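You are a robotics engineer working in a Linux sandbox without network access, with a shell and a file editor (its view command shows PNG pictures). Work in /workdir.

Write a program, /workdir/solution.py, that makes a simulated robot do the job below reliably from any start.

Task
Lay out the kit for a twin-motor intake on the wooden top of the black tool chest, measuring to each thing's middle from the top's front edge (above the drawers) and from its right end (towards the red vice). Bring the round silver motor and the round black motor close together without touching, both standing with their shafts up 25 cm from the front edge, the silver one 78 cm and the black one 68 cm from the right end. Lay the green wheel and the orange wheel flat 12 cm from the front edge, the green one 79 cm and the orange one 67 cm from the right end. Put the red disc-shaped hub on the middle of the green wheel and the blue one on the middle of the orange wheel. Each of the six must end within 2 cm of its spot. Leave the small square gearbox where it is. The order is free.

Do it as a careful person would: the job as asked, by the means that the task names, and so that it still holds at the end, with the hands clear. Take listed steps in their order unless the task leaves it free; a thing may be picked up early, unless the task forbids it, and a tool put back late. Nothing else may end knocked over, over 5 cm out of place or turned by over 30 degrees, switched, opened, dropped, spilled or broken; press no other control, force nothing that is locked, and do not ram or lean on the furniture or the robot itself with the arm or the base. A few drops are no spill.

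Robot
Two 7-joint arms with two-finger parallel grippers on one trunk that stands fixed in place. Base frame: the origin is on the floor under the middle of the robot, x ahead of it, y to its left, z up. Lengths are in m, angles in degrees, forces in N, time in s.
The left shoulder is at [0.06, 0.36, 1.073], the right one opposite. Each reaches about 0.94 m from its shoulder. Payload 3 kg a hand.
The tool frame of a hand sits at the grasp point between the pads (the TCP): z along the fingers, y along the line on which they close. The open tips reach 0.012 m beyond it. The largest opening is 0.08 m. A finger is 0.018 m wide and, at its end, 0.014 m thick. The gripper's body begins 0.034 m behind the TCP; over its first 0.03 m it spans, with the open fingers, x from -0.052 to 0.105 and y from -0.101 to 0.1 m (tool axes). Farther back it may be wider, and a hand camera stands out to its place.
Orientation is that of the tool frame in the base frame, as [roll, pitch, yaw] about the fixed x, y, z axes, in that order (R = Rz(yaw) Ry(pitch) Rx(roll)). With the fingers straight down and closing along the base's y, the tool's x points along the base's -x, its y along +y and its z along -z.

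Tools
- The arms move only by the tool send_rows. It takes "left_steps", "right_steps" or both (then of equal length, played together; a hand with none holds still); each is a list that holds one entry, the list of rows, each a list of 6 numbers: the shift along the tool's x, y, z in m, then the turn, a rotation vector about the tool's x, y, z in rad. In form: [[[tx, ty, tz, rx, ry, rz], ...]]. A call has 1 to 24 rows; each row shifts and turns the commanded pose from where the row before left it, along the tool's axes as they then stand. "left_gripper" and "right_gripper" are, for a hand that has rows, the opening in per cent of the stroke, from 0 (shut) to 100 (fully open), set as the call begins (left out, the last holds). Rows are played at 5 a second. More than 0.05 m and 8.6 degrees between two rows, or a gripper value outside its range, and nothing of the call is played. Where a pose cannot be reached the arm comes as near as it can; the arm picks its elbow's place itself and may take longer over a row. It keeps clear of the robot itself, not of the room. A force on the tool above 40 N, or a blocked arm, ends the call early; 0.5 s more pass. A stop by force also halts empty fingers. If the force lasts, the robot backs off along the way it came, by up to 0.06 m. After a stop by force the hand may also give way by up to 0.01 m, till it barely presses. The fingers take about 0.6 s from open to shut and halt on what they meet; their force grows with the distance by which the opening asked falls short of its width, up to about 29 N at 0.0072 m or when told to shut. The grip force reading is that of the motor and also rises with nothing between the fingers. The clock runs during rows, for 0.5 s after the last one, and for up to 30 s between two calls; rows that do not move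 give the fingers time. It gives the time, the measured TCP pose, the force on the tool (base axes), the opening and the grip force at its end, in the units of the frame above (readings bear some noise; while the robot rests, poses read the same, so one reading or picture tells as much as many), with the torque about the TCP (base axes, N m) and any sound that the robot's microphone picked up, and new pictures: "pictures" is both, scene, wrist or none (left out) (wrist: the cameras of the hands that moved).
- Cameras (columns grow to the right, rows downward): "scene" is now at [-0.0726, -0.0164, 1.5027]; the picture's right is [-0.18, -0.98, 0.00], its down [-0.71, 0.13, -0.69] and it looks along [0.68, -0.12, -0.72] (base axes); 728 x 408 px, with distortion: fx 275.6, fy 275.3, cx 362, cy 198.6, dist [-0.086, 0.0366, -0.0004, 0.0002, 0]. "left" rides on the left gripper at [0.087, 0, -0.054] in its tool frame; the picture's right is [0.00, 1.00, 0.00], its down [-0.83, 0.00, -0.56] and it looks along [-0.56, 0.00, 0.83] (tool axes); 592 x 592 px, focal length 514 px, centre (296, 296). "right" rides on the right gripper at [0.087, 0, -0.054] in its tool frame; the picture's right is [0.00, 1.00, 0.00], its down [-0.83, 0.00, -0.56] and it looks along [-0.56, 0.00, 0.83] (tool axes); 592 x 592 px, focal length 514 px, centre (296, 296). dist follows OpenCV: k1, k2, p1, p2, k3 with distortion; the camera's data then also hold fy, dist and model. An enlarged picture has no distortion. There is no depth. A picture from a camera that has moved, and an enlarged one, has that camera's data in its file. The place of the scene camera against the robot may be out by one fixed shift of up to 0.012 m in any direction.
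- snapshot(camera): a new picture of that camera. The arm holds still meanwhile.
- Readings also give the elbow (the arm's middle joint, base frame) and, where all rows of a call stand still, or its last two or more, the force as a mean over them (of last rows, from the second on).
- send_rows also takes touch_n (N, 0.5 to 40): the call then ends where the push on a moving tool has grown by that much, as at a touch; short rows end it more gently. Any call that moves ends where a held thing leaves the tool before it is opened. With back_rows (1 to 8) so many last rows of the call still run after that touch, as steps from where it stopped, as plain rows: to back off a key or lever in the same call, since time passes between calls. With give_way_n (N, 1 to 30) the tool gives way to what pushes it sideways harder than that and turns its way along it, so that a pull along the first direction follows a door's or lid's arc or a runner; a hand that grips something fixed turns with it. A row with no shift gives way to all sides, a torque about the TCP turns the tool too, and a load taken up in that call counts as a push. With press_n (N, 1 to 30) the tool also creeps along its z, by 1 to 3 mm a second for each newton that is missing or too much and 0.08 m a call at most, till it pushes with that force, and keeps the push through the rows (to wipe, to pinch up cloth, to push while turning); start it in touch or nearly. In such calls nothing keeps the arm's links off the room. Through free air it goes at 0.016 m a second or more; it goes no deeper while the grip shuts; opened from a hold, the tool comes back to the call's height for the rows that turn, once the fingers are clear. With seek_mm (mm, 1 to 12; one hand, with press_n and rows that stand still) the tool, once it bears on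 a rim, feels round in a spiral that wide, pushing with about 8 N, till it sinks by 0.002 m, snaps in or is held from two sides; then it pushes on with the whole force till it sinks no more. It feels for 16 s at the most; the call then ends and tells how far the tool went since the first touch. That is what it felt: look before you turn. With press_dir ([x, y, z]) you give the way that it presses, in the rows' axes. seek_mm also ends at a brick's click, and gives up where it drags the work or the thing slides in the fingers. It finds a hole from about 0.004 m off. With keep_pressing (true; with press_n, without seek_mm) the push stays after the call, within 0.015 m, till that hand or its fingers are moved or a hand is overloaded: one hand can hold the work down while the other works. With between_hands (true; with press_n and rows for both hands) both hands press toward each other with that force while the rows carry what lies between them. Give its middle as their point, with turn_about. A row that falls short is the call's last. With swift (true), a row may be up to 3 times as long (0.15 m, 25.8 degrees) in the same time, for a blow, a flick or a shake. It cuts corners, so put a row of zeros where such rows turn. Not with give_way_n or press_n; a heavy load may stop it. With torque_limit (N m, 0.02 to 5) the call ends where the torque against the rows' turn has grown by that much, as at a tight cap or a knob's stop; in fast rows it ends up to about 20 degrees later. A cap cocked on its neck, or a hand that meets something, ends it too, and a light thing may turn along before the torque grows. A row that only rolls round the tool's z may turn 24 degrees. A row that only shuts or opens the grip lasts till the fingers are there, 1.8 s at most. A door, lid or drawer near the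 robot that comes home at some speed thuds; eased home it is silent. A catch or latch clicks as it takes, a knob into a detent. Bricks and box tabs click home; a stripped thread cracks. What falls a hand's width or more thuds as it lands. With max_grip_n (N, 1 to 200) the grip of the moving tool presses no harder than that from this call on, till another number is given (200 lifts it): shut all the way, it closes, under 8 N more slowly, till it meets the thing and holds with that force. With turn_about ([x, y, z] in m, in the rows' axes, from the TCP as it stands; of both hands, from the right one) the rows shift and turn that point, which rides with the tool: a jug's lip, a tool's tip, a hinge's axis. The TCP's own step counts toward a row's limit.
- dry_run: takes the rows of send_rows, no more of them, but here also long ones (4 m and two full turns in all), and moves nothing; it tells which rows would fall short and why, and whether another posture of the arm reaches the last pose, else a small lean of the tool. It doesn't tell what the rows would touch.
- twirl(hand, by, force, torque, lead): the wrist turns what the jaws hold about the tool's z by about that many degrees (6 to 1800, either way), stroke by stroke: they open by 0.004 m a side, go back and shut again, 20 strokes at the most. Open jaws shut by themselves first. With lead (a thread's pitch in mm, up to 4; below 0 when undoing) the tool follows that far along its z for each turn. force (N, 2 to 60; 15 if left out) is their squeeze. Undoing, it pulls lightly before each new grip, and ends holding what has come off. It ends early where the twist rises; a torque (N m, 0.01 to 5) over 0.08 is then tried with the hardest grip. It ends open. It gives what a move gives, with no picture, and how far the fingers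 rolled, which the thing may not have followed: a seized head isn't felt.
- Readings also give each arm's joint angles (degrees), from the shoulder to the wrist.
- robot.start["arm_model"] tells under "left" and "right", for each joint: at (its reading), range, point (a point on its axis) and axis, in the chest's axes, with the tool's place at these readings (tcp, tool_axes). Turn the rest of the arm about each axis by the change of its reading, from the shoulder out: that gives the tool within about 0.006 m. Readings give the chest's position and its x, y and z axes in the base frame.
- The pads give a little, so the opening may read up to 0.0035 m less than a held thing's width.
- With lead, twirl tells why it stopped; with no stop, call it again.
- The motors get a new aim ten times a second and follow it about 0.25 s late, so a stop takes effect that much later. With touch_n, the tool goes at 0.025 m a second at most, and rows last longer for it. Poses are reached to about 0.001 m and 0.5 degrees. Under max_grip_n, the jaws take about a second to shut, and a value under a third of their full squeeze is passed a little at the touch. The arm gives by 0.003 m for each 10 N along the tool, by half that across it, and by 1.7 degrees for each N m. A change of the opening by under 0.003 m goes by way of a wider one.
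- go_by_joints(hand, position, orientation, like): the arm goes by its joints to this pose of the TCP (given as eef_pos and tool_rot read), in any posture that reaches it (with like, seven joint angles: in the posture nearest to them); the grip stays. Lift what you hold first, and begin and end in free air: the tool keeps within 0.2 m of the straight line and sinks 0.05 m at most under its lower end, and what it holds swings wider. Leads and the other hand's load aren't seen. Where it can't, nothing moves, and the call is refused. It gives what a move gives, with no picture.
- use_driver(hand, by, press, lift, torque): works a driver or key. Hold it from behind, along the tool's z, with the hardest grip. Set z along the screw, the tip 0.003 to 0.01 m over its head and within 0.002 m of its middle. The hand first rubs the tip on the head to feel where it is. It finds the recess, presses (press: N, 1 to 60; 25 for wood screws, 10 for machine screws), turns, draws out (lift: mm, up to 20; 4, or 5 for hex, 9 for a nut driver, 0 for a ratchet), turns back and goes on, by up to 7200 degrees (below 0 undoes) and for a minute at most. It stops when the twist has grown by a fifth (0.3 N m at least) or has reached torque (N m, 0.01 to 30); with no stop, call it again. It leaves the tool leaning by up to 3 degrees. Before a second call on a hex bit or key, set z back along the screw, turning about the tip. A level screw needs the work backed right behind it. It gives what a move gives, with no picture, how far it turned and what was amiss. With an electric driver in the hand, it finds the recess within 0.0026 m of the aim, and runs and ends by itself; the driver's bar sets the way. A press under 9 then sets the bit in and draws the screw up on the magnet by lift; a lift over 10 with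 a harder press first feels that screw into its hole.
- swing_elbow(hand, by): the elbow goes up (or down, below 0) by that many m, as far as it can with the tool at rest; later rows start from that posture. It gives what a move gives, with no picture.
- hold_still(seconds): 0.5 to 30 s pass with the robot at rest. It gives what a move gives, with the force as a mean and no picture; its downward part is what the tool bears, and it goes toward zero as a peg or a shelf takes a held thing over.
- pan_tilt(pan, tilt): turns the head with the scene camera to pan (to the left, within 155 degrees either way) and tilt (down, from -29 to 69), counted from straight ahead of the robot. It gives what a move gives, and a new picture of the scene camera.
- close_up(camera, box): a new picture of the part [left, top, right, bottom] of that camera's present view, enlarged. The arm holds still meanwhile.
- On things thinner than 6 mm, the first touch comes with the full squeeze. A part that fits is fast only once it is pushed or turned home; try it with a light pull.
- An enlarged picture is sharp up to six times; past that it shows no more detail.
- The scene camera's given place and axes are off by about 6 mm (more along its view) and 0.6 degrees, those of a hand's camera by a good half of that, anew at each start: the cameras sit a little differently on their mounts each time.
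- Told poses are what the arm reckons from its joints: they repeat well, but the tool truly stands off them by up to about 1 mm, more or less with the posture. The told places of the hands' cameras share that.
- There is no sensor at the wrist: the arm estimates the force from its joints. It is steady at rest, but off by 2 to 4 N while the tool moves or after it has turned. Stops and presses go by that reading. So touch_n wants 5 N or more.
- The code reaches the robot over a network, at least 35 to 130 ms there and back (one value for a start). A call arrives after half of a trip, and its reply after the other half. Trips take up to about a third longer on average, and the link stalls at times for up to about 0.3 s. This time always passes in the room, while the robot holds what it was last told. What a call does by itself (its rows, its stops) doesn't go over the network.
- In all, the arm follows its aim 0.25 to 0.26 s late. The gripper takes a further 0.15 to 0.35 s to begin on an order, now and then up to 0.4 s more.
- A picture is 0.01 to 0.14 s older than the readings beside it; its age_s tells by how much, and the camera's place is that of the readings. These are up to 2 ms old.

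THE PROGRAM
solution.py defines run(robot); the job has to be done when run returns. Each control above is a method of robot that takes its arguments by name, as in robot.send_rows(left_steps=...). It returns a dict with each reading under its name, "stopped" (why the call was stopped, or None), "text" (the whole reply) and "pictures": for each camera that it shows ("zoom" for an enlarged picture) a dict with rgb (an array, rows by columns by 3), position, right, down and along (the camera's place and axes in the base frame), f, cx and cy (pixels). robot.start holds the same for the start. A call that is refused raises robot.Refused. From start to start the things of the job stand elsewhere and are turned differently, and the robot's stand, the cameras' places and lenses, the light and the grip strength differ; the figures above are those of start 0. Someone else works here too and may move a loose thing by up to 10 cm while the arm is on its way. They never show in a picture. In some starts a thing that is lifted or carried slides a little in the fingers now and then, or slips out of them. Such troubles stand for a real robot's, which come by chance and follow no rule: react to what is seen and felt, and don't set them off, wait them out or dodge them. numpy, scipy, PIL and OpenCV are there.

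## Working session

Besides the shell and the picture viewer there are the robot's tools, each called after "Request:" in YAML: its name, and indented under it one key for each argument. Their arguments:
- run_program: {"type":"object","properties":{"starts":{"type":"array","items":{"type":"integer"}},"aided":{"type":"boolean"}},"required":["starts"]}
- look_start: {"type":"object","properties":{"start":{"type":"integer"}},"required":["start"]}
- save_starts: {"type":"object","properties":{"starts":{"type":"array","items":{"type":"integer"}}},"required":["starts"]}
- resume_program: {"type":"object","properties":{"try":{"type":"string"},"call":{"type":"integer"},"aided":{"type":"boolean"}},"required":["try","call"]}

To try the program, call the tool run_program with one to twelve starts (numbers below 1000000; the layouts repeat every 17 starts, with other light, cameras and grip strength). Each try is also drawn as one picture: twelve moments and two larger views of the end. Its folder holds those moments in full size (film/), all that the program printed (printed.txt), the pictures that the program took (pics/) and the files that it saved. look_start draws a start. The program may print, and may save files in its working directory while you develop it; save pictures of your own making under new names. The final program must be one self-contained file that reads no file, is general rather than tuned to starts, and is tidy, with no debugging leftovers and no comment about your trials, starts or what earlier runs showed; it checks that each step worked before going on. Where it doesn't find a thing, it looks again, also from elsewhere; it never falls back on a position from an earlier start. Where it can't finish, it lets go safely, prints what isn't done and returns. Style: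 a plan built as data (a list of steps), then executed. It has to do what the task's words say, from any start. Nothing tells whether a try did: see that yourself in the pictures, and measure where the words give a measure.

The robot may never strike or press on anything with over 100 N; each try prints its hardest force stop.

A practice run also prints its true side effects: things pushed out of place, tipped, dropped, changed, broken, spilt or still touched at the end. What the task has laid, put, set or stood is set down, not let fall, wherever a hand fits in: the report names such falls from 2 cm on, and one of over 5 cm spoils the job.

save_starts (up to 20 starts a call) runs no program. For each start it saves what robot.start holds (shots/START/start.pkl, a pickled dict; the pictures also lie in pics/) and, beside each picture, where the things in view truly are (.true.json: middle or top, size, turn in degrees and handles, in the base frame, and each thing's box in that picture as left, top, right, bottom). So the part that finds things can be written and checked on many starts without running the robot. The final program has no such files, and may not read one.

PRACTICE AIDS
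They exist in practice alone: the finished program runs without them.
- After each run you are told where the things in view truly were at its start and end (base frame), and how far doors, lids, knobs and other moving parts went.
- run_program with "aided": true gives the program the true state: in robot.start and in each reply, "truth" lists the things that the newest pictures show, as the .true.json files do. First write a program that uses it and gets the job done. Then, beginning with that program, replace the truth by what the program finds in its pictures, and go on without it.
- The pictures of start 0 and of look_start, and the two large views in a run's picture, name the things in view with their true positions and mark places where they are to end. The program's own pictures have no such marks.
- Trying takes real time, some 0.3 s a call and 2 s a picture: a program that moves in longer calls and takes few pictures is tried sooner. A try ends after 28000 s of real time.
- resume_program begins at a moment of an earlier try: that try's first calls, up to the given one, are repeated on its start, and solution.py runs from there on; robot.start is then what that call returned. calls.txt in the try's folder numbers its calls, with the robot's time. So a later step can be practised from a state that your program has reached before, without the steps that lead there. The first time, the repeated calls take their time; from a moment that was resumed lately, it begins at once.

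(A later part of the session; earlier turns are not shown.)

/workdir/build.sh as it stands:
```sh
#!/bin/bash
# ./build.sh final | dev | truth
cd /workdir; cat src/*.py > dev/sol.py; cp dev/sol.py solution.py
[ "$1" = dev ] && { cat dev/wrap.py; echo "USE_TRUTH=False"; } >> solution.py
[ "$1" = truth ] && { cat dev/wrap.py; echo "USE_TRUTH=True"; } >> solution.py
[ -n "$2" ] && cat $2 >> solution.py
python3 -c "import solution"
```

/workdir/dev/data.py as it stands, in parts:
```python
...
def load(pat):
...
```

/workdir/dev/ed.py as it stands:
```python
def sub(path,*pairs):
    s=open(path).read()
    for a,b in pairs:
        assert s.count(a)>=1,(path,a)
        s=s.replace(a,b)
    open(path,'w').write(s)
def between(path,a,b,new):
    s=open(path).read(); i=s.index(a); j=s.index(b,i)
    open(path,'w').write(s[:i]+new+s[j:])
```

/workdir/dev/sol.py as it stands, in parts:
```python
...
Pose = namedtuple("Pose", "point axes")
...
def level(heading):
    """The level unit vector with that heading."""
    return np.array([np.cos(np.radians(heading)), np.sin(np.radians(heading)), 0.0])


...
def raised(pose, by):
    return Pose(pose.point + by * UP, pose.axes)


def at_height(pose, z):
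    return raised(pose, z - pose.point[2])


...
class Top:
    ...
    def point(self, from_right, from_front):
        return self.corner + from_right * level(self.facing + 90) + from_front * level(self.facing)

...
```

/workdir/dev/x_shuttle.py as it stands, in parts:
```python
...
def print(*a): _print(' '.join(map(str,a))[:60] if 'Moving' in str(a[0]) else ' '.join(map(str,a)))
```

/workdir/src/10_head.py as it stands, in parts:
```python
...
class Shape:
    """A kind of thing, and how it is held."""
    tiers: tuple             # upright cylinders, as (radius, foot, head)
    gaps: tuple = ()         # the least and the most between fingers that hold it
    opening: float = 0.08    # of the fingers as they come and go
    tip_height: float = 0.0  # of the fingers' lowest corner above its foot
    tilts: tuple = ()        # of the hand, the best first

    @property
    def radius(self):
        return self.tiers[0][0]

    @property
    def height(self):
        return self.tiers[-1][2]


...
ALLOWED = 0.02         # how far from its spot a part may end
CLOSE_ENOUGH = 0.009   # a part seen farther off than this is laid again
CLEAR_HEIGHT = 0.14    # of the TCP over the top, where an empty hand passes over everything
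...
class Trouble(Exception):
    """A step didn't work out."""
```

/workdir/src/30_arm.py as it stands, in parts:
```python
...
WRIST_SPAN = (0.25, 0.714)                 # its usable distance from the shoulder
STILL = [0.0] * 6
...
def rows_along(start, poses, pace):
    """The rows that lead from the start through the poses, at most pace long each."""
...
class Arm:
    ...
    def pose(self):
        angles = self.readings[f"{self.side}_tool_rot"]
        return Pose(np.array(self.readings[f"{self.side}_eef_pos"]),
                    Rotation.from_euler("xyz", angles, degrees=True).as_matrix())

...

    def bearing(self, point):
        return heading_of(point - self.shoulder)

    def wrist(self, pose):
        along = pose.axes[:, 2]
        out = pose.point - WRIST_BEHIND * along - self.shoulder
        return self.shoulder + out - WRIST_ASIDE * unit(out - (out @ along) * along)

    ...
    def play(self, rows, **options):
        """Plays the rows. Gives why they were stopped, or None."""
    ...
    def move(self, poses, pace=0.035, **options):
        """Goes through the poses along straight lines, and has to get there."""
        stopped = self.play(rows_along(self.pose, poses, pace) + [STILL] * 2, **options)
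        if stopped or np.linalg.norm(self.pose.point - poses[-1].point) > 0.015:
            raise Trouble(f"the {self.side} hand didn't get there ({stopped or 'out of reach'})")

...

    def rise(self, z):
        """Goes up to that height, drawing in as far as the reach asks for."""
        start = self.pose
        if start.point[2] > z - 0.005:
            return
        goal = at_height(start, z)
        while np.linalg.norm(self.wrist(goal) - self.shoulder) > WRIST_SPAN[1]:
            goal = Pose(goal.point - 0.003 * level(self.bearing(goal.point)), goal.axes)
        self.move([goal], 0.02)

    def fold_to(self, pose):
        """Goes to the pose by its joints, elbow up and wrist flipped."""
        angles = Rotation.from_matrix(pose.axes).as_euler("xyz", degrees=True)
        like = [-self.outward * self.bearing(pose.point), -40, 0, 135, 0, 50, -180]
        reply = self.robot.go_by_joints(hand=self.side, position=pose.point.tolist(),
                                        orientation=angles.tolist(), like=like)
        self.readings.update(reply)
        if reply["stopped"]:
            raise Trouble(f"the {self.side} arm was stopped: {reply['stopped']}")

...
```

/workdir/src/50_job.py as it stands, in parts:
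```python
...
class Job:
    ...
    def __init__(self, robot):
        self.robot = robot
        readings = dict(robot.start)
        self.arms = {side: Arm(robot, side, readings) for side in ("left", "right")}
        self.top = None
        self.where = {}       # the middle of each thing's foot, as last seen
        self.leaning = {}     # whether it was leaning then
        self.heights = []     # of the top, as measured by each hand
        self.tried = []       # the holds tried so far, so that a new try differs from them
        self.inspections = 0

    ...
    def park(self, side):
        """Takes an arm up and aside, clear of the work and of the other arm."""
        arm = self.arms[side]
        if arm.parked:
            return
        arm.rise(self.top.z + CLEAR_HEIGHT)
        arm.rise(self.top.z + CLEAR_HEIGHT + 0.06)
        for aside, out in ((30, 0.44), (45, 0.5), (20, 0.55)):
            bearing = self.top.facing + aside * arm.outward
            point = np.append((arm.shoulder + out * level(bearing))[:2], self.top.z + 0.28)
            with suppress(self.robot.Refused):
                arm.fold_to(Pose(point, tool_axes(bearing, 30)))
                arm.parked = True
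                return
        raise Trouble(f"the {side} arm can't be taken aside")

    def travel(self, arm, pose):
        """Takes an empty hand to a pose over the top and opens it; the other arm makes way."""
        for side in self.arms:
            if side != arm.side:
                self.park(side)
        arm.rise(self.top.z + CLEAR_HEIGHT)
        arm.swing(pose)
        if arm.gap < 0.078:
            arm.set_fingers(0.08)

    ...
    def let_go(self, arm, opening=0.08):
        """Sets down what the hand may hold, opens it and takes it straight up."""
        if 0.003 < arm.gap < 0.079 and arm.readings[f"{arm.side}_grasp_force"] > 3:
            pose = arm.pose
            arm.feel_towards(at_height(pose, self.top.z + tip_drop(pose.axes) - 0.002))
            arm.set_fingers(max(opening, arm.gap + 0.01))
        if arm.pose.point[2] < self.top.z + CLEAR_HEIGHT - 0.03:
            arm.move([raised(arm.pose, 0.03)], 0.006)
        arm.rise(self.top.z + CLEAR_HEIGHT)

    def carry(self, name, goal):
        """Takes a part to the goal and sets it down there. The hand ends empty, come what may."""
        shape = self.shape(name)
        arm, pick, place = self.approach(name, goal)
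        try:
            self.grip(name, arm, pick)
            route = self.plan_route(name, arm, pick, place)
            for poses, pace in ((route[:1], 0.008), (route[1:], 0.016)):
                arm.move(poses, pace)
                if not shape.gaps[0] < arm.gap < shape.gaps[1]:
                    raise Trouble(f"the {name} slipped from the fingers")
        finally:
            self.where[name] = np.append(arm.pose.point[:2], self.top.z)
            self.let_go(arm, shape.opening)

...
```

View /tmp/s.png

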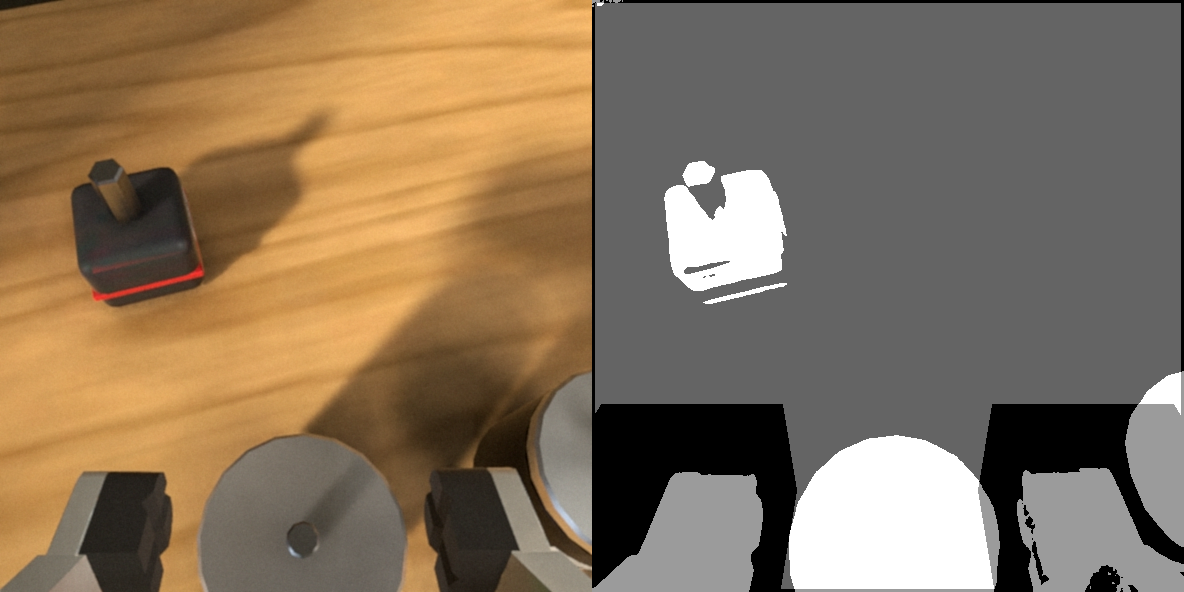

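```bash
cd /workdir && python3 - <<'E'
import pickle,glob,re,numpy as np
s=pickle.load(open('shots/0/start.pkl','rb'))
print(s['arm_model']['left']['range'],s['arm_model']['right']['range'])
for f in sorted(glob.glob('runs/01[03]*/trace.txt')):
    for h in 'lr':
        q=np.array([eval(m.group(1)) for l in open(f) if (m:=re.search(r' q(\[.*?\])',l)) and l.split()[2]==h and 'find_top' not in l][3:])
        print(f[5:16],h,len(q),q.min(0),q.max(0))
E
grep -n " l t" runs/013_start34/trace.txt | awk 'NR%6==0' | sed -E 's/F\[[^]]*\]//; s/<[a-z_<]*//' | cut -c1-170 | head -70
```

```text
[[-164.0, 164.0], [-99.0, 99.0], [-164.0, 164.0], [6.0, 174.0], [-164.0, 164.0], [-33.0, 179.0], [-209.0, 119.0]] [[-164.0, 164.0], [-99.0, 99.0], [-164.0, 164.0], [6.0, 174.0], [-164.0, 164.0], [-33.0, 179.0], [-209.0, 119.0]]
010_start11 l 56 [ -94  -38   -2   59  -78    4 -185] [ 11  47 104 135   8  94 -76]
010_start11 r 63 [ -26  -38 -119   65  -85    0 -191] [135  43  26 140  12  72 -88]
010_start13 l 60 [ -27  -38 -107   68  -83    4 -185] [126  37  26 137   7  78 -90]
010_start13 r 68 [-128  -44   -2   46  -42   -6 -209] [  15   47  137  135   34   81 -107]
010_start18 l 59 [ -26  -38 -108   77  -82    6 -188] [159  29  24 142  11  80 -94]
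010_start18 r 55 [ -26  -47 -109   68  -82    2 -185] [158  37  26 141   7  81 -94]
010_start2/ l 53 [ -26  -41 -113   71  -81   -2 -188] [145  38  26 134  12  80 -95]
010_start2/ r 60 [ -26  -44 -105   75  -88   10 -189] [146  31  29 135   5  81 -99]
010_start27 l 6 [  18  -38  -10   50  -17    3 -178] [  56   47   11  134   -2   54 -135]
010_start27 r 104 [ -70  -76  -21   90  -26    5 -187] [ 20  28  36 164   3  69 -94]
010_start34 l 62 [ -27  -38   -2   57  -34   -6 -206] [ 29  46  41 135  30  84 -85]
010_start34 r 68 [ -26  -46 -150   66  -85    7 -208] [156  33  23 141  40  89 -73]
010_start4/ l 58 [ -26  -38  -64   83  -80    2 -194] [ 66  28  22 141  25  76 -83]
010_start4/ r 57 [ -26  -40 -110   70  -80    2 -187] [146  36  27 136  10  81 -95]
010_start43 l 69 [ -26  -41 -112   63  -78    0 -191] [153  40  22 134   8  82 -98]
010_start43 r 63 [ -27  -38  -66   65  -40   -8 -194] [ 54  43  28 151  25  75 -77]
010_start59 l 62 [ -42  -38   -2   51  -58   -5 -210] [  7  42  64 134  34  94 -77]
010_start59 r 57 [ -26  -50 -109   69  -83    4 -189] [ 141   37   29  139    8   83 -103]
010_start7/ l 63 [ -41  -38   -2   57  -57   -6 -209] [  8  48  67 143  33  94 -76]
010_start7/ r 58 [ -26  -45 -109   73  -80    2 -188] [137  35  29 144   5  81 -96]
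013_start13 l 459 [-113  -38 -107   53  -88  -10 -208] [126  57 126 137  30  85 -77]
013_start13 r 372 [-104  -38   -3   41  -73   -6 -209] [ 25  56 121 135  34  89 -76]
013_start34 l 320 [-155  -45   -2   57  -53  -10 -209] [ 29  47 164 141  44  84 -85]
013_start34 r 288 [ -84  -48 -151   44 -164  -33 -209] [155  58  96 140  41  89 -32]
013_start43 l 326 [ -74  -41 -112   61  -78   -9 -209] [153  63  90 135   8  81 -98]
013_start43 r 339 [ -60  -38  -66   54  -77   -7 -209] [ 54  62  72 151  26  75 -78]
013_start6/ l 394 [-127  -38  -60   47  -85  -11 -209] [ 64  57 140 146  29  77 -78]
013_start6/ r 332 [-120  -65 -127   54  -79    2 -209] [163  44 137 144  23  94 -81]
14:14 move l t29.1 [0.6981, 0.1078, 1.1371] [179.9, -34.0, 10.0]  g0.08 0.1 q[21, 9, 2, 106, -30, 39, -126]  
53:49 move l t87.0 [0.849, 0.1705, 1.1353] [179.8, -35.9, -13.4]  g0.08 0.0 q[4, 30, 12, 79, -9, 34, -174]  
63:56 feel_towards l t101.4 [0.7926, 0.0607, 1.0502] [-179.4, -36.3, -22.1]  g0.0589 36.1 q[10, 31, 13, 92, -16, 21, -168] stopped in row 7 (left hand): the force on the 
72:63 fold_to l t111.9 [0.4407, 0.5804, 1.276] [179.8, -30.0, 30.0]  g0.08 0.1 q[-26, -38, -2, 134, -2, 53, -178]  
104:87 move l t165.1 [0.8127, 0.3686, 1.066] [180.0, -36.0, 1.4]  g0.0591 36.0 q[-10, 22, 9, 102, -10, 19, -172]  
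113:93 move l t174.7 [0.8079, 0.3969, 1.1361] [-180.0, -36.0, 2.8]  g0.08 0.0 q[-14, 18, 12, 98, -7, 27, -175]  
124:101 move l t188.5 [0.8096, 0.3981, 1.0646] [179.8, -35.9, 3.4]  g0.0589 36.1 q[-14, 22, 12, 102, -11, 19, -172]  
134:107 move l t202.3 [0.7904, 0.0612, 1.078] [-179.9, -36.0, -46.7]  g0.08 0.1 q[-17, 39, 47, 87, -19, 31, -198]  
144:115 set_fingers l t216.0 [0.7902, 0.0614, 1.0486] [179.7, -35.8, -46.1]  g0.0589 36.6 q[-16, 40, 46, 89, -20, 28, -197]  
154:121 set_fingers l t229.3 [0.873, 0.3827, 1.0489] [179.7, -36.1, -22.3]  g0.08 0.0 q[-33, 43, 40, 82, -15, 30, -200]  
164:129 feel_towards l t243.3 [0.8737, 0.3843, 1.0485] [179.9, -36.1, 1.8]  g0.08 0.1 q[-22, 37, 26, 84, -29, 26, -162]  
175:135 feel_towards l t257.1 [0.791, 0.0614, 1.0496] [180.0, -36.1, -46.4]  g0.0588 35.5 q[-19, 43, 50, 89, -27, 29, -193] stopped in row 3 (left hand): the force on the
183:142 move l t267.5 [0.7904, 0.0621, 1.1241] [-179.9, -35.9, -22.4]  g0.0798 0.0 q[-11, 32, 41, 86, -34, 34, -160]  
194:149 feel_towards l t284.4 [0.8892, 0.3251, 1.0492] [-179.8, -36.0, -2.7]  g0.0589 35.7 q[-21, 42, 31, 78, -34, 30, -161] stopped in row 3 (left hand): the force on th
202:156 move l t294.5 [0.8893, 0.3272, 1.1238] [179.9, -35.8, -2.5]  g0.08 0.0 q[-21, 39, 34, 72, -30, 39, -165]  
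213:163 feel_towards l t311.0 [0.7928, 0.0608, 1.0491] [-179.9, -36.2, -46.3]  g0.0589 35.6 q[-20, 45, 53, 88, -31, 30, -191] stopped in row 6 (left hand): the force on t
222:170 move l t321.6 [0.7927, 0.0623, 1.135] [-179.4, -36.0, -46.5]  g0.08 0.2 q[-22, 40, 57, 82, -27, 40, -192]  
231:177 feel_towards l t336.7 [0.8313, 0.2415, 1.0665] [179.9, -35.8, -32.5]  g0.0583 35.6 q[-35, 41, 53, 90, -27, 30, -192] stopped in row 3 (left hand): the force on th
239:184 move l t347.2 [0.8324, 0.2419, 1.1241] [180.0, -35.9, -8.8]  g0.08 0.0 q[-26, 31, 43, 88, -35, 34, -160]  
250:191 feel_towards l t363.2 [0.792, 0.0604, 1.0498] [-179.9, -35.8, -46.0]  g0.0588 34.7 q[-22, 47, 56, 87, -36, 32, -188] stopped in row 3 (left hand): the force on th
258:198 move l t374.2 [0.7919, 0.0613, 1.1242] [-179.5, -35.9, -46.7]  g0.0798 0.0 q[-23, 43, 60, 83, -32, 40, -190]  
269:205 feel_towards l t393.5 [0.6832, 0.3683, 1.0495] [179.4, -36.3, -23.2]  g0.0588 35.8 q[-82, 27, 80, 128, -26, 16, -190] stopped in row 6 (left hand): the force on t
278:212 move l t403.8 [0.6837, 0.3687, 1.1361] [-179.7, -36.0, 0.5]  g0.0798 0.0 q[-110, 9, 110, 125, -20, 22, -166]  
288:219 move l t423.1 [0.7912, 0.0597, 1.0644] [-179.8, -35.9, -22.7]  g0.0588 34.5 q[-126, -35, 142, 89, 38, 28, -203]  
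296:225 move l t432.6 [0.7524, 0.0763, 1.2024] [179.8, -34.7, -22.0]  g0.0798 0.0 q[-116, -23, 130, 89, 26, 41, -194]  
307:233 move l t450.7 [0.8198, 0.354, 1.063] [179.7, -36.0, -0.4]  g0.0588 35.7 q[-140, -32, 135, 97, 44, 26, -208]  
315:239 move l t459.4 [0.8198, 0.3538, 1.1359] [179.8, -35.9, -0.5]  g0.0798 0.1 q[-137, -28, 130, 93, 36, 34, -201]  
325:247 move l t473.3 [0.82, 0.3556, 1.0648] [-179.8, -36.0, -0.4]  g0.0588 35.5 q[-140, -32, 135, 97, 42, 26, -206]  
335:253 move l t484.7 [0.855, 0.1684, 1.0794] [-179.1, -35.4, -24.7]  g0.0798 0.0 q[-152, -35, 161, 80, 28, 33, -208]  
345:261 move l t496.4 [0.8547, 0.1686, 1.1238] [179.9, -35.7, 10.4]  g0.0798 0.1 q[-133, -41, 134, 74, 18, 40, -161]  
357:268 feel_towards l t510.9 [0.8103, 0.0903, 1.0518] [-179.5, -35.7, -29.5]  g0.0595 35.4 q[-146, -32, 163, 88, 29, 26, -209] stopped in row 3 (left hand): the force on
365:275 move l t522.8 [0.8104, 0.0922, 1.1233] [179.8, -36.2, -19.3]  g0.0796 0.0 q[-130, -32, 142, 84, 32, 34, -197]  
376:282 feel_towards l t537.7 [0.8001, 0.0652, 1.0498] [-178.4, -34.6, -33.0]  g0.0589 35.8 q[-144, -33, 163, 88, 27, 27, -209] stopped in row 3 (left hand): the force on
386:289 move l t548.1 [0.7986, 0.0663, 1.124] [-179.9, -42.0, -21.7]  g0.08 0.1 q[-129, -30, 145, 89, 33, 24, -200]  
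400:299 move l t560.6 [0.7363, 0.0815, 1.1245] [180.0, -36.0, -22.5]  g0.08 0.0 q[-110, -23, 128, 102, 34, 29, -202]  
412:306 feel_towards l t581.5 [0.7823, 0.3027, 1.0534] [-179.9, -36.2, -4.4]  g0.0595 35.4 q[-132, -26, 134, 107, 42, 21, -208] stopped in row 6 (left hand): the force on
421:313 move l t591.7 [0.7839, 0.3037, 1.1355] [-180.0, -36.0, -4.6]  g0.08 0.1 q[-125, -23, 124, 102, 34, 30, -202]  
432:320 move l t605.3 [0.8494, 0.2016, 1.0662] [-179.6, -35.9, -21.7]  g0.0592 35.7 q[-155, -33, 163, 85, 28, 28, -209]  
439:326 move l t616.6 [0.8087, 0.2102, 1.202] [180.0, -34.4, -11.3]  g0.08 0.0 q[-131, -25, 134, 85, 27, 43, -194]  
451:334 move l t631.4 [0.8211, 0.1053, 1.0671] [179.8, -35.7, -28.2]  g0.0597 36.2 q[-148, -32, 163, 86, 28, 29, -208]  left hand out of reach, approached as far as the a
459:340 move l t641.1 [0.7821, 0.1192, 1.2026] [179.9, -34.2, -18.4]  g0.0796 0.0 q[-126, -24, 137, 85, 24, 43, -193]  
470:348 move l t654.9 [0.8078, 0.0818, 1.0667] [-179.7, -35.5, -30.9]  g0.0588 35.7 q[-146, -31, 164, 87, 27, 28, -209]  left hand out of reach, approached as far as the 
478:354 move l t664.9 [0.7694, 0.0961, 1.2029] [180.0, -34.2, -20.3]  g0.0798 0.0 q[-125, -22, 138, 87, 22, 42, -192]  
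490:363 set_fingers l t679.0 [0.8084, 0.0826, 1.0501] [-179.8, -41.9, -20.7]  g0.0597 36.4 q[-136, -34, 154, 92, 35, 16, -204]  
500:369 move l t690.5 [0.7996, 0.059, 1.0812] [-177.6, -39.2, -31.3]  g0.0796 0.1 q[-141, -31, 160, 89, 29, 23, -207]  
748:557 move l t1044.1 [0.7489, 0.1574, 1.136] [180.0, -30.1, -40.4]  g0.0796 0.1 q[-16, 17, 35, 99, 4, 39, -208]  
757:564 move l t1061.2 [0.608, 0.3684, 1.0287] [179.8, -29.9, -23.0]  g0.0745 36.0 q[-104, 25, 99, 140, -30, 19, -186]  
765:570 move l t1071.2 [0.5664, 0.368, 1.2014] [179.8, -34.7, 1.0]  g0.08 0.0 q[-135, 35, 139, 137, -39, 40, -152]  
775:578 move l t1087.3 [0.6093, 0.3691, 1.0279] [180.0, -21.9, 1.1]  g0.0753 35.6 q[-115, 10, 113, 137, -21, 25, -164]  
785:584 move l t1101.4 [0.662, 0.0709, 1.042] [-179.9, -22.0, -25.5]  g0.08 0.0 q[-118, -16, 142, 113, 17, 32, -191]  
915:683 move l t1302.2 [0.6313, 0.2548, 1.1358] [180.0, -13.8, -10.3]  g0.08 0.0 q[-4, -4, 14, 117, 1, 52, -180]  
924:690 move l t1318.3 [0.6619, 0.0725, 1.0565] [-179.8, -14.1, -25.7]  g0.0261 36.2 q[5, 15, 21, 105, -8, 45, -175]  
932:696 move l t1328.0 [0.6238, 0.0906, 1.2024] [-179.9, -34.3, -25.3]  g0.0501 0.1 q[2, -6, 22, 118, 3, 33, -182]  
```

```bash
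cd /workdir && grep -h "out of reach" runs/01[0-3]*/trace.txt | sed -E 's/F\[[^]]*\]//' | cut -c1-190 | awk '{k=$2 $3; if(c[k]++<3) print}'; grep -c "out of reach" runs/01[0-3]*/trace.txt; grep -h -E -- "-20[5-9]\]|-210\]" runs/010*/trace.txt | sed -E 's/F\[[^]]*\]//' | cut -c1-150 | awk '{k=$2 $3; if(c[k]++<2) print}'
```

```text
248 move<carry<lay<_sh l t476.9 [0.8563, 0.1802, 1.0655] [-179.6, -36.0, -23.1]  g0.0588 36.4 q[-154, -35, 163, 82, 28, 30, -208]  left hand out of reach, approached as far as the arm can: r
249 move<carry<lay<_sh l t477.9 [0.8552, 0.1675, 1.0662] [-179.7, -35.4, -24.5]  g0.0588 36.1 q[-154, -36, 163, 80, 28, 31, -208]  left hand out of reach, approached as far as the arm can: r
257 move<swing<travel<approach<carry<lay<_sh l t490.7 [0.8397, 0.1707, 1.1612] [-179.8, -35.1, -28.2]  g0.0798 0.2 q[-155, -29, 163, 77, 24, 42, -208]  left hand out of reach, approached as 
266 move<carry<lay<_sh l t507.7 [0.8105, 0.0913, 1.065] [-179.3, -35.7, -30.1]  g0.0595 35.8 q[-146, -31, 163, 88, 27, 27, -209]  left hand out of reach, approached as far as the arm can: ro
356 move<swing<travel<approach<carry<lay<_sh l t666.9 [0.7937, 0.086, 1.1616] [-179.4, -34.8, -35.0]  g0.0798 0.1 q[-147, -25, 163, 83, 23, 40, -208]  left hand out of reach, approached as f
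373 move<swing<travel<approach<carry<_sh l t695.6 [0.7853, 0.0641, 1.1621] [-179.6, -34.6, -36.3]  g0.0796 0.0 q[-145, -25, 163, 83, 23, 40, -208]  left hand out of reach, approached as far 
542 move<let_go<carry<lay<_sh r t1020.8 [0.7893, -0.0394, 1.0602] [-179.8, -59.9, 47.3]  g0.0798 0.0 q[1, 56, 28, 45, -159, -33, -52]  right hand out of reach, approached as far as the arm c
543 move<rise<travel<look_at<locate<lay<_sh r t1021.6 [0.7884, -0.0394, 1.0686] [179.3, -60.1, 48.0]  g0.0798 0.0 q[1, 55, 28, 45, -159, -33, -52]  right hand out of reach, approached as far
544 move<rise<travel<approach<carry<_sh r t1022.8 [0.7868, -0.0401, 1.0776] [179.8, -60.6, 47.6]  g0.0798 0.2 q[1, 54, 28, 46, -159, -33, -52]  right hand out of reach, approached as far as 
545 move<rise<travel<look_at<locate<lay<_sh r t1023.6 [0.7853, -0.0403, 1.0869] [178.9, -60.8, 47.9]  g0.0798 0.0 q[1, 53, 28, 47, -159, -32, -51]  right hand out of reach, approached as far
546 move<rise<travel<approach<carry<_sh r t1024.8 [0.7842, -0.04, 1.0944] [178.9, -60.8, 47.9]  g0.0798 0.0 q[1, 52, 27, 46, -159, -33, -50]  right hand out of reach, approached as far as th
547 move<rise<travel<look_at<locate<lay<_sh r t1025.8 [0.782, -0.0409, 1.1077] [178.4, -61.5, 47.8]  g0.0798 0.0 q[1, 50, 27, 48, -158, -32, -50]  right hand out of reach, approached as far 
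548 move<rise<park<travel<look_at<locate<lay r t1026.8 [0.7799, -0.0404, 1.121] [178.4, -61.7, 47.9]  g0.0798 0.1 q[2, 49, 26, 47, -158, -33, -49]  right hand out of reach, approached as far
549 move<rise<travel<look_at<locate<lay r t1027.6 [0.779, -0.041, 1.1281] [178.0, -62.3, 47.7]  g0.0798 0.0 q[1, 48, 27, 49, -158, -32, -49]  right hand out of reach, approached as far as th
550 move<swing<travel<look_at<locate<lay r t1029.2 [0.7703, -0.1333, 1.1459] [-178.7, -55.8, 32.8]  g0.0798 0.0 q[0, 36, 15, 61, -158, -33, -37]  right hand out of reach, approached as far a
551 move<rise<park<travel<approach<carry<_sh r t1030.1 [0.7692, -0.1332, 1.1521] [-178.8, -56.4, 32.4]  g0.0798 0.0 q[0, 35, 15, 62, -157, -32, -37]  right hand out of reach, approached as f
552 move<rise<park<travel<look_at<locate<lay<_sh r t1030.9 [0.7684, -0.1333, 1.159] [-179.5, -56.8, 33.0]  g0.0798 0.0 q[-2, 35, 21, 62, -164, -32, -33]  right hand out of reach, approached 
553 move<rise<park<travel<approach<carry<_sh r t1032.3 [0.7669, -0.1339, 1.1672] [-179.5, -57.2, 33.1]  g0.0798 0.1 q[-2, 34, 21, 61, -163, -32, -33]  right hand out of reach, approached as 
554 move<rise<park<travel<look_at<locate<lay<_sh r t1033.1 [0.7659, -0.1334, 1.1728] [-179.6, -57.2, 33.1]  g0.0798 0.0 q[-1, 34, 20, 61, -164, -33, -32]  right hand out of reach, approached
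555 move<rise<park<travel<approach<carry<_sh r t1034.2 [0.7638, -0.1338, 1.1835] [-179.6, -57.9, 32.5]  g0.0798 0.1 q[-1, 33, 20, 61, -163, -33, -32]  right hand out of reach, approached as 
507 move<rise<park<travel<look_at<locate<lay<_sh r t963.5 [0.7925, 0.0101, 1.1821] [179.9, -36.0, 50.6]  g0.0796 0.0 q[163, -65, -91, 62, -66, 64, -182]  right hand out of reach, approached 
runs/010_start11/trace.txt:0
runs/010_start13/trace.txt:0
runs/010_start18/trace.txt:0
runs/010_start2/trace.txt:0
runs/010_start27/trace.txt:0
runs/010_start34/trace.txt:0
runs/010_start4/trace.txt:0
runs/010_start43/trace.txt:0
runs/010_start59/trace.txt:0
runs/010_start7/trace.txt:0
runs/011_start11/trace.txt:0
runs/011_start2/trace.txt:0
runs/012_start13/trace.txt:0
runs/012_start27/trace.txt:0
runs/012_start34/trace.txt:0
runs/012_start43/trace.txt:0
runs/012_start59/trace.txt:0
runs/012_start6/trace.txt:0
runs/013_start13/trace.txt:0
runs/013_start34/trace.txt:23
runs/013_start43/trace.txt:0
runs/013_start6/trace.txt:1
23 move<swing<travel<look_at<calibrate r t44.3 [0.6615, -0.3049, 1.1412] [179.9, -34.1, 32.1]  g0.0802 0.3 q[76, -17, -70, 125, -1, 29, -208]  
22 move<swing<travel<look_at<calibrate r t42.1 [0.6907, -0.1157, 1.142] [-179.9, -34.2, 47.7]  g0.0801 0.0 q[-47, 17, 70, 110, -1, 32, -208]  
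8 move<swing<travel<look_at<calibrate l t20.1 [0.7281, 0.2194, 1.1366] [179.9, -34.0, -38.4]  g0.08 0.1 q[-52, 18, 67, 109, -1, 32, -208]  
12 move<swing<travel<look_at<calibrate l t25.9 [0.6526, 0.1846, 1.1373] [-179.6, -53.8, -17.0]  g0.08 0.0 q[-1, -3, 23, 135, 30, -6, -206]  
40 move<swing<travel<look_at<sweep<survey r t70.5 [0.5994, -0.3433, 1.3119] [179.9, -56.1, 1.7]  g0.08 0.1 q[147, 31, -148, 132, 40, 22, -208]  
42 move<swing<travel<look_at<sweep<survey r t73.4 [0.609, -0.158, 1.3134] [179.9, -56.0, 20.2]  g0.08 0.0 q[156, 25, -140, 125, 40, 21, -208]  
```

```bash
cd /workdir && python3 - <<'E'
import sys; sys.path.insert(0,'dev')
from ed import *
sub('src/10_head.py',("CLOSE_ENOUGH = 0.009","CLOSE_ENOUGH = 0.007"))
between('src/30_arm.py',"    def rise(self, z):","    def fold_to(",'''    def rise(self, z, pace=0.02):
        """Goes up to that height, drawing in as far as the reach asks for."""
        for _ in range(12):
            if self.pose.point[2] > z - 0.005:
                return
            goal = at_height(self.pose, z)
            while np.linalg.norm(self.wrist(goal) - self.shoulder) > WRIST_SPAN[1]:
                goal = Pose(goal.point - 0.003 * level(self.bearing(goal.point)), goal.axes)
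            if self.play(rows_along(self.pose, [goal], pace) + [STILL] * 2):
                break
        raise Trouble(f"the {self.side} hand can't be taken up")

''')
sub('src/30_arm.py',('''    def bearing(self, point):''','''    @property
    def twisted(self):
        """Whether the upper arm or the forearm has rolled far towards the end of its range."""
        angles = self.readings[f"{self.side}_joint angles"]
        return abs(angles[2]) > 75 or abs(angles[4]) > 95

    def bearing(self, point):'''))
sub('src/50_job.py',
('''        arm.rise(self.top.z + CLEAR_HEIGHT + 0.06)
''','''        with suppress(Trouble):
            arm.rise(self.top.z + CLEAR_HEIGHT + 0.06)
'''),
('''        """Takes an arm up and aside, clear of the work and of the other arm."""''',
 '''        """Takes an arm up and aside, clear of the work and of the other arm, and untwists it."""'''),
('''        for side in self.arms:
            if side != arm.side:
                self.park(side)
''','''        self.park("right" if arm.side == "left" else "left")
        if arm.twisted:
            self.park(arm.side)
'''),
('''        if arm.pose.point[2] < self.top.z + CLEAR_HEIGHT - 0.03:
            arm.move([raised(arm.pose, 0.03)], 0.006)
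        arm.rise(self.top.z + CLEAR_HEIGHT)
''','''        clear = self.top.z + CLEAR_HEIGHT
        arm.rise(min(arm.pose.point[2] + 0.03, clear), 0.006)
        arm.rise(clear)
'''),
('''                    raise Trouble(f"the {name} slipped from the fingers")
''','''                    raise Trouble(f"the {name} slipped from the fingers")
            self.tried.clear()
'''),
("# the holds tried so far, so that a new try differs from them","# the holds tried in vain, so that the next one differs from them"))
E
./build.sh dev
```

```text
(no output)
```

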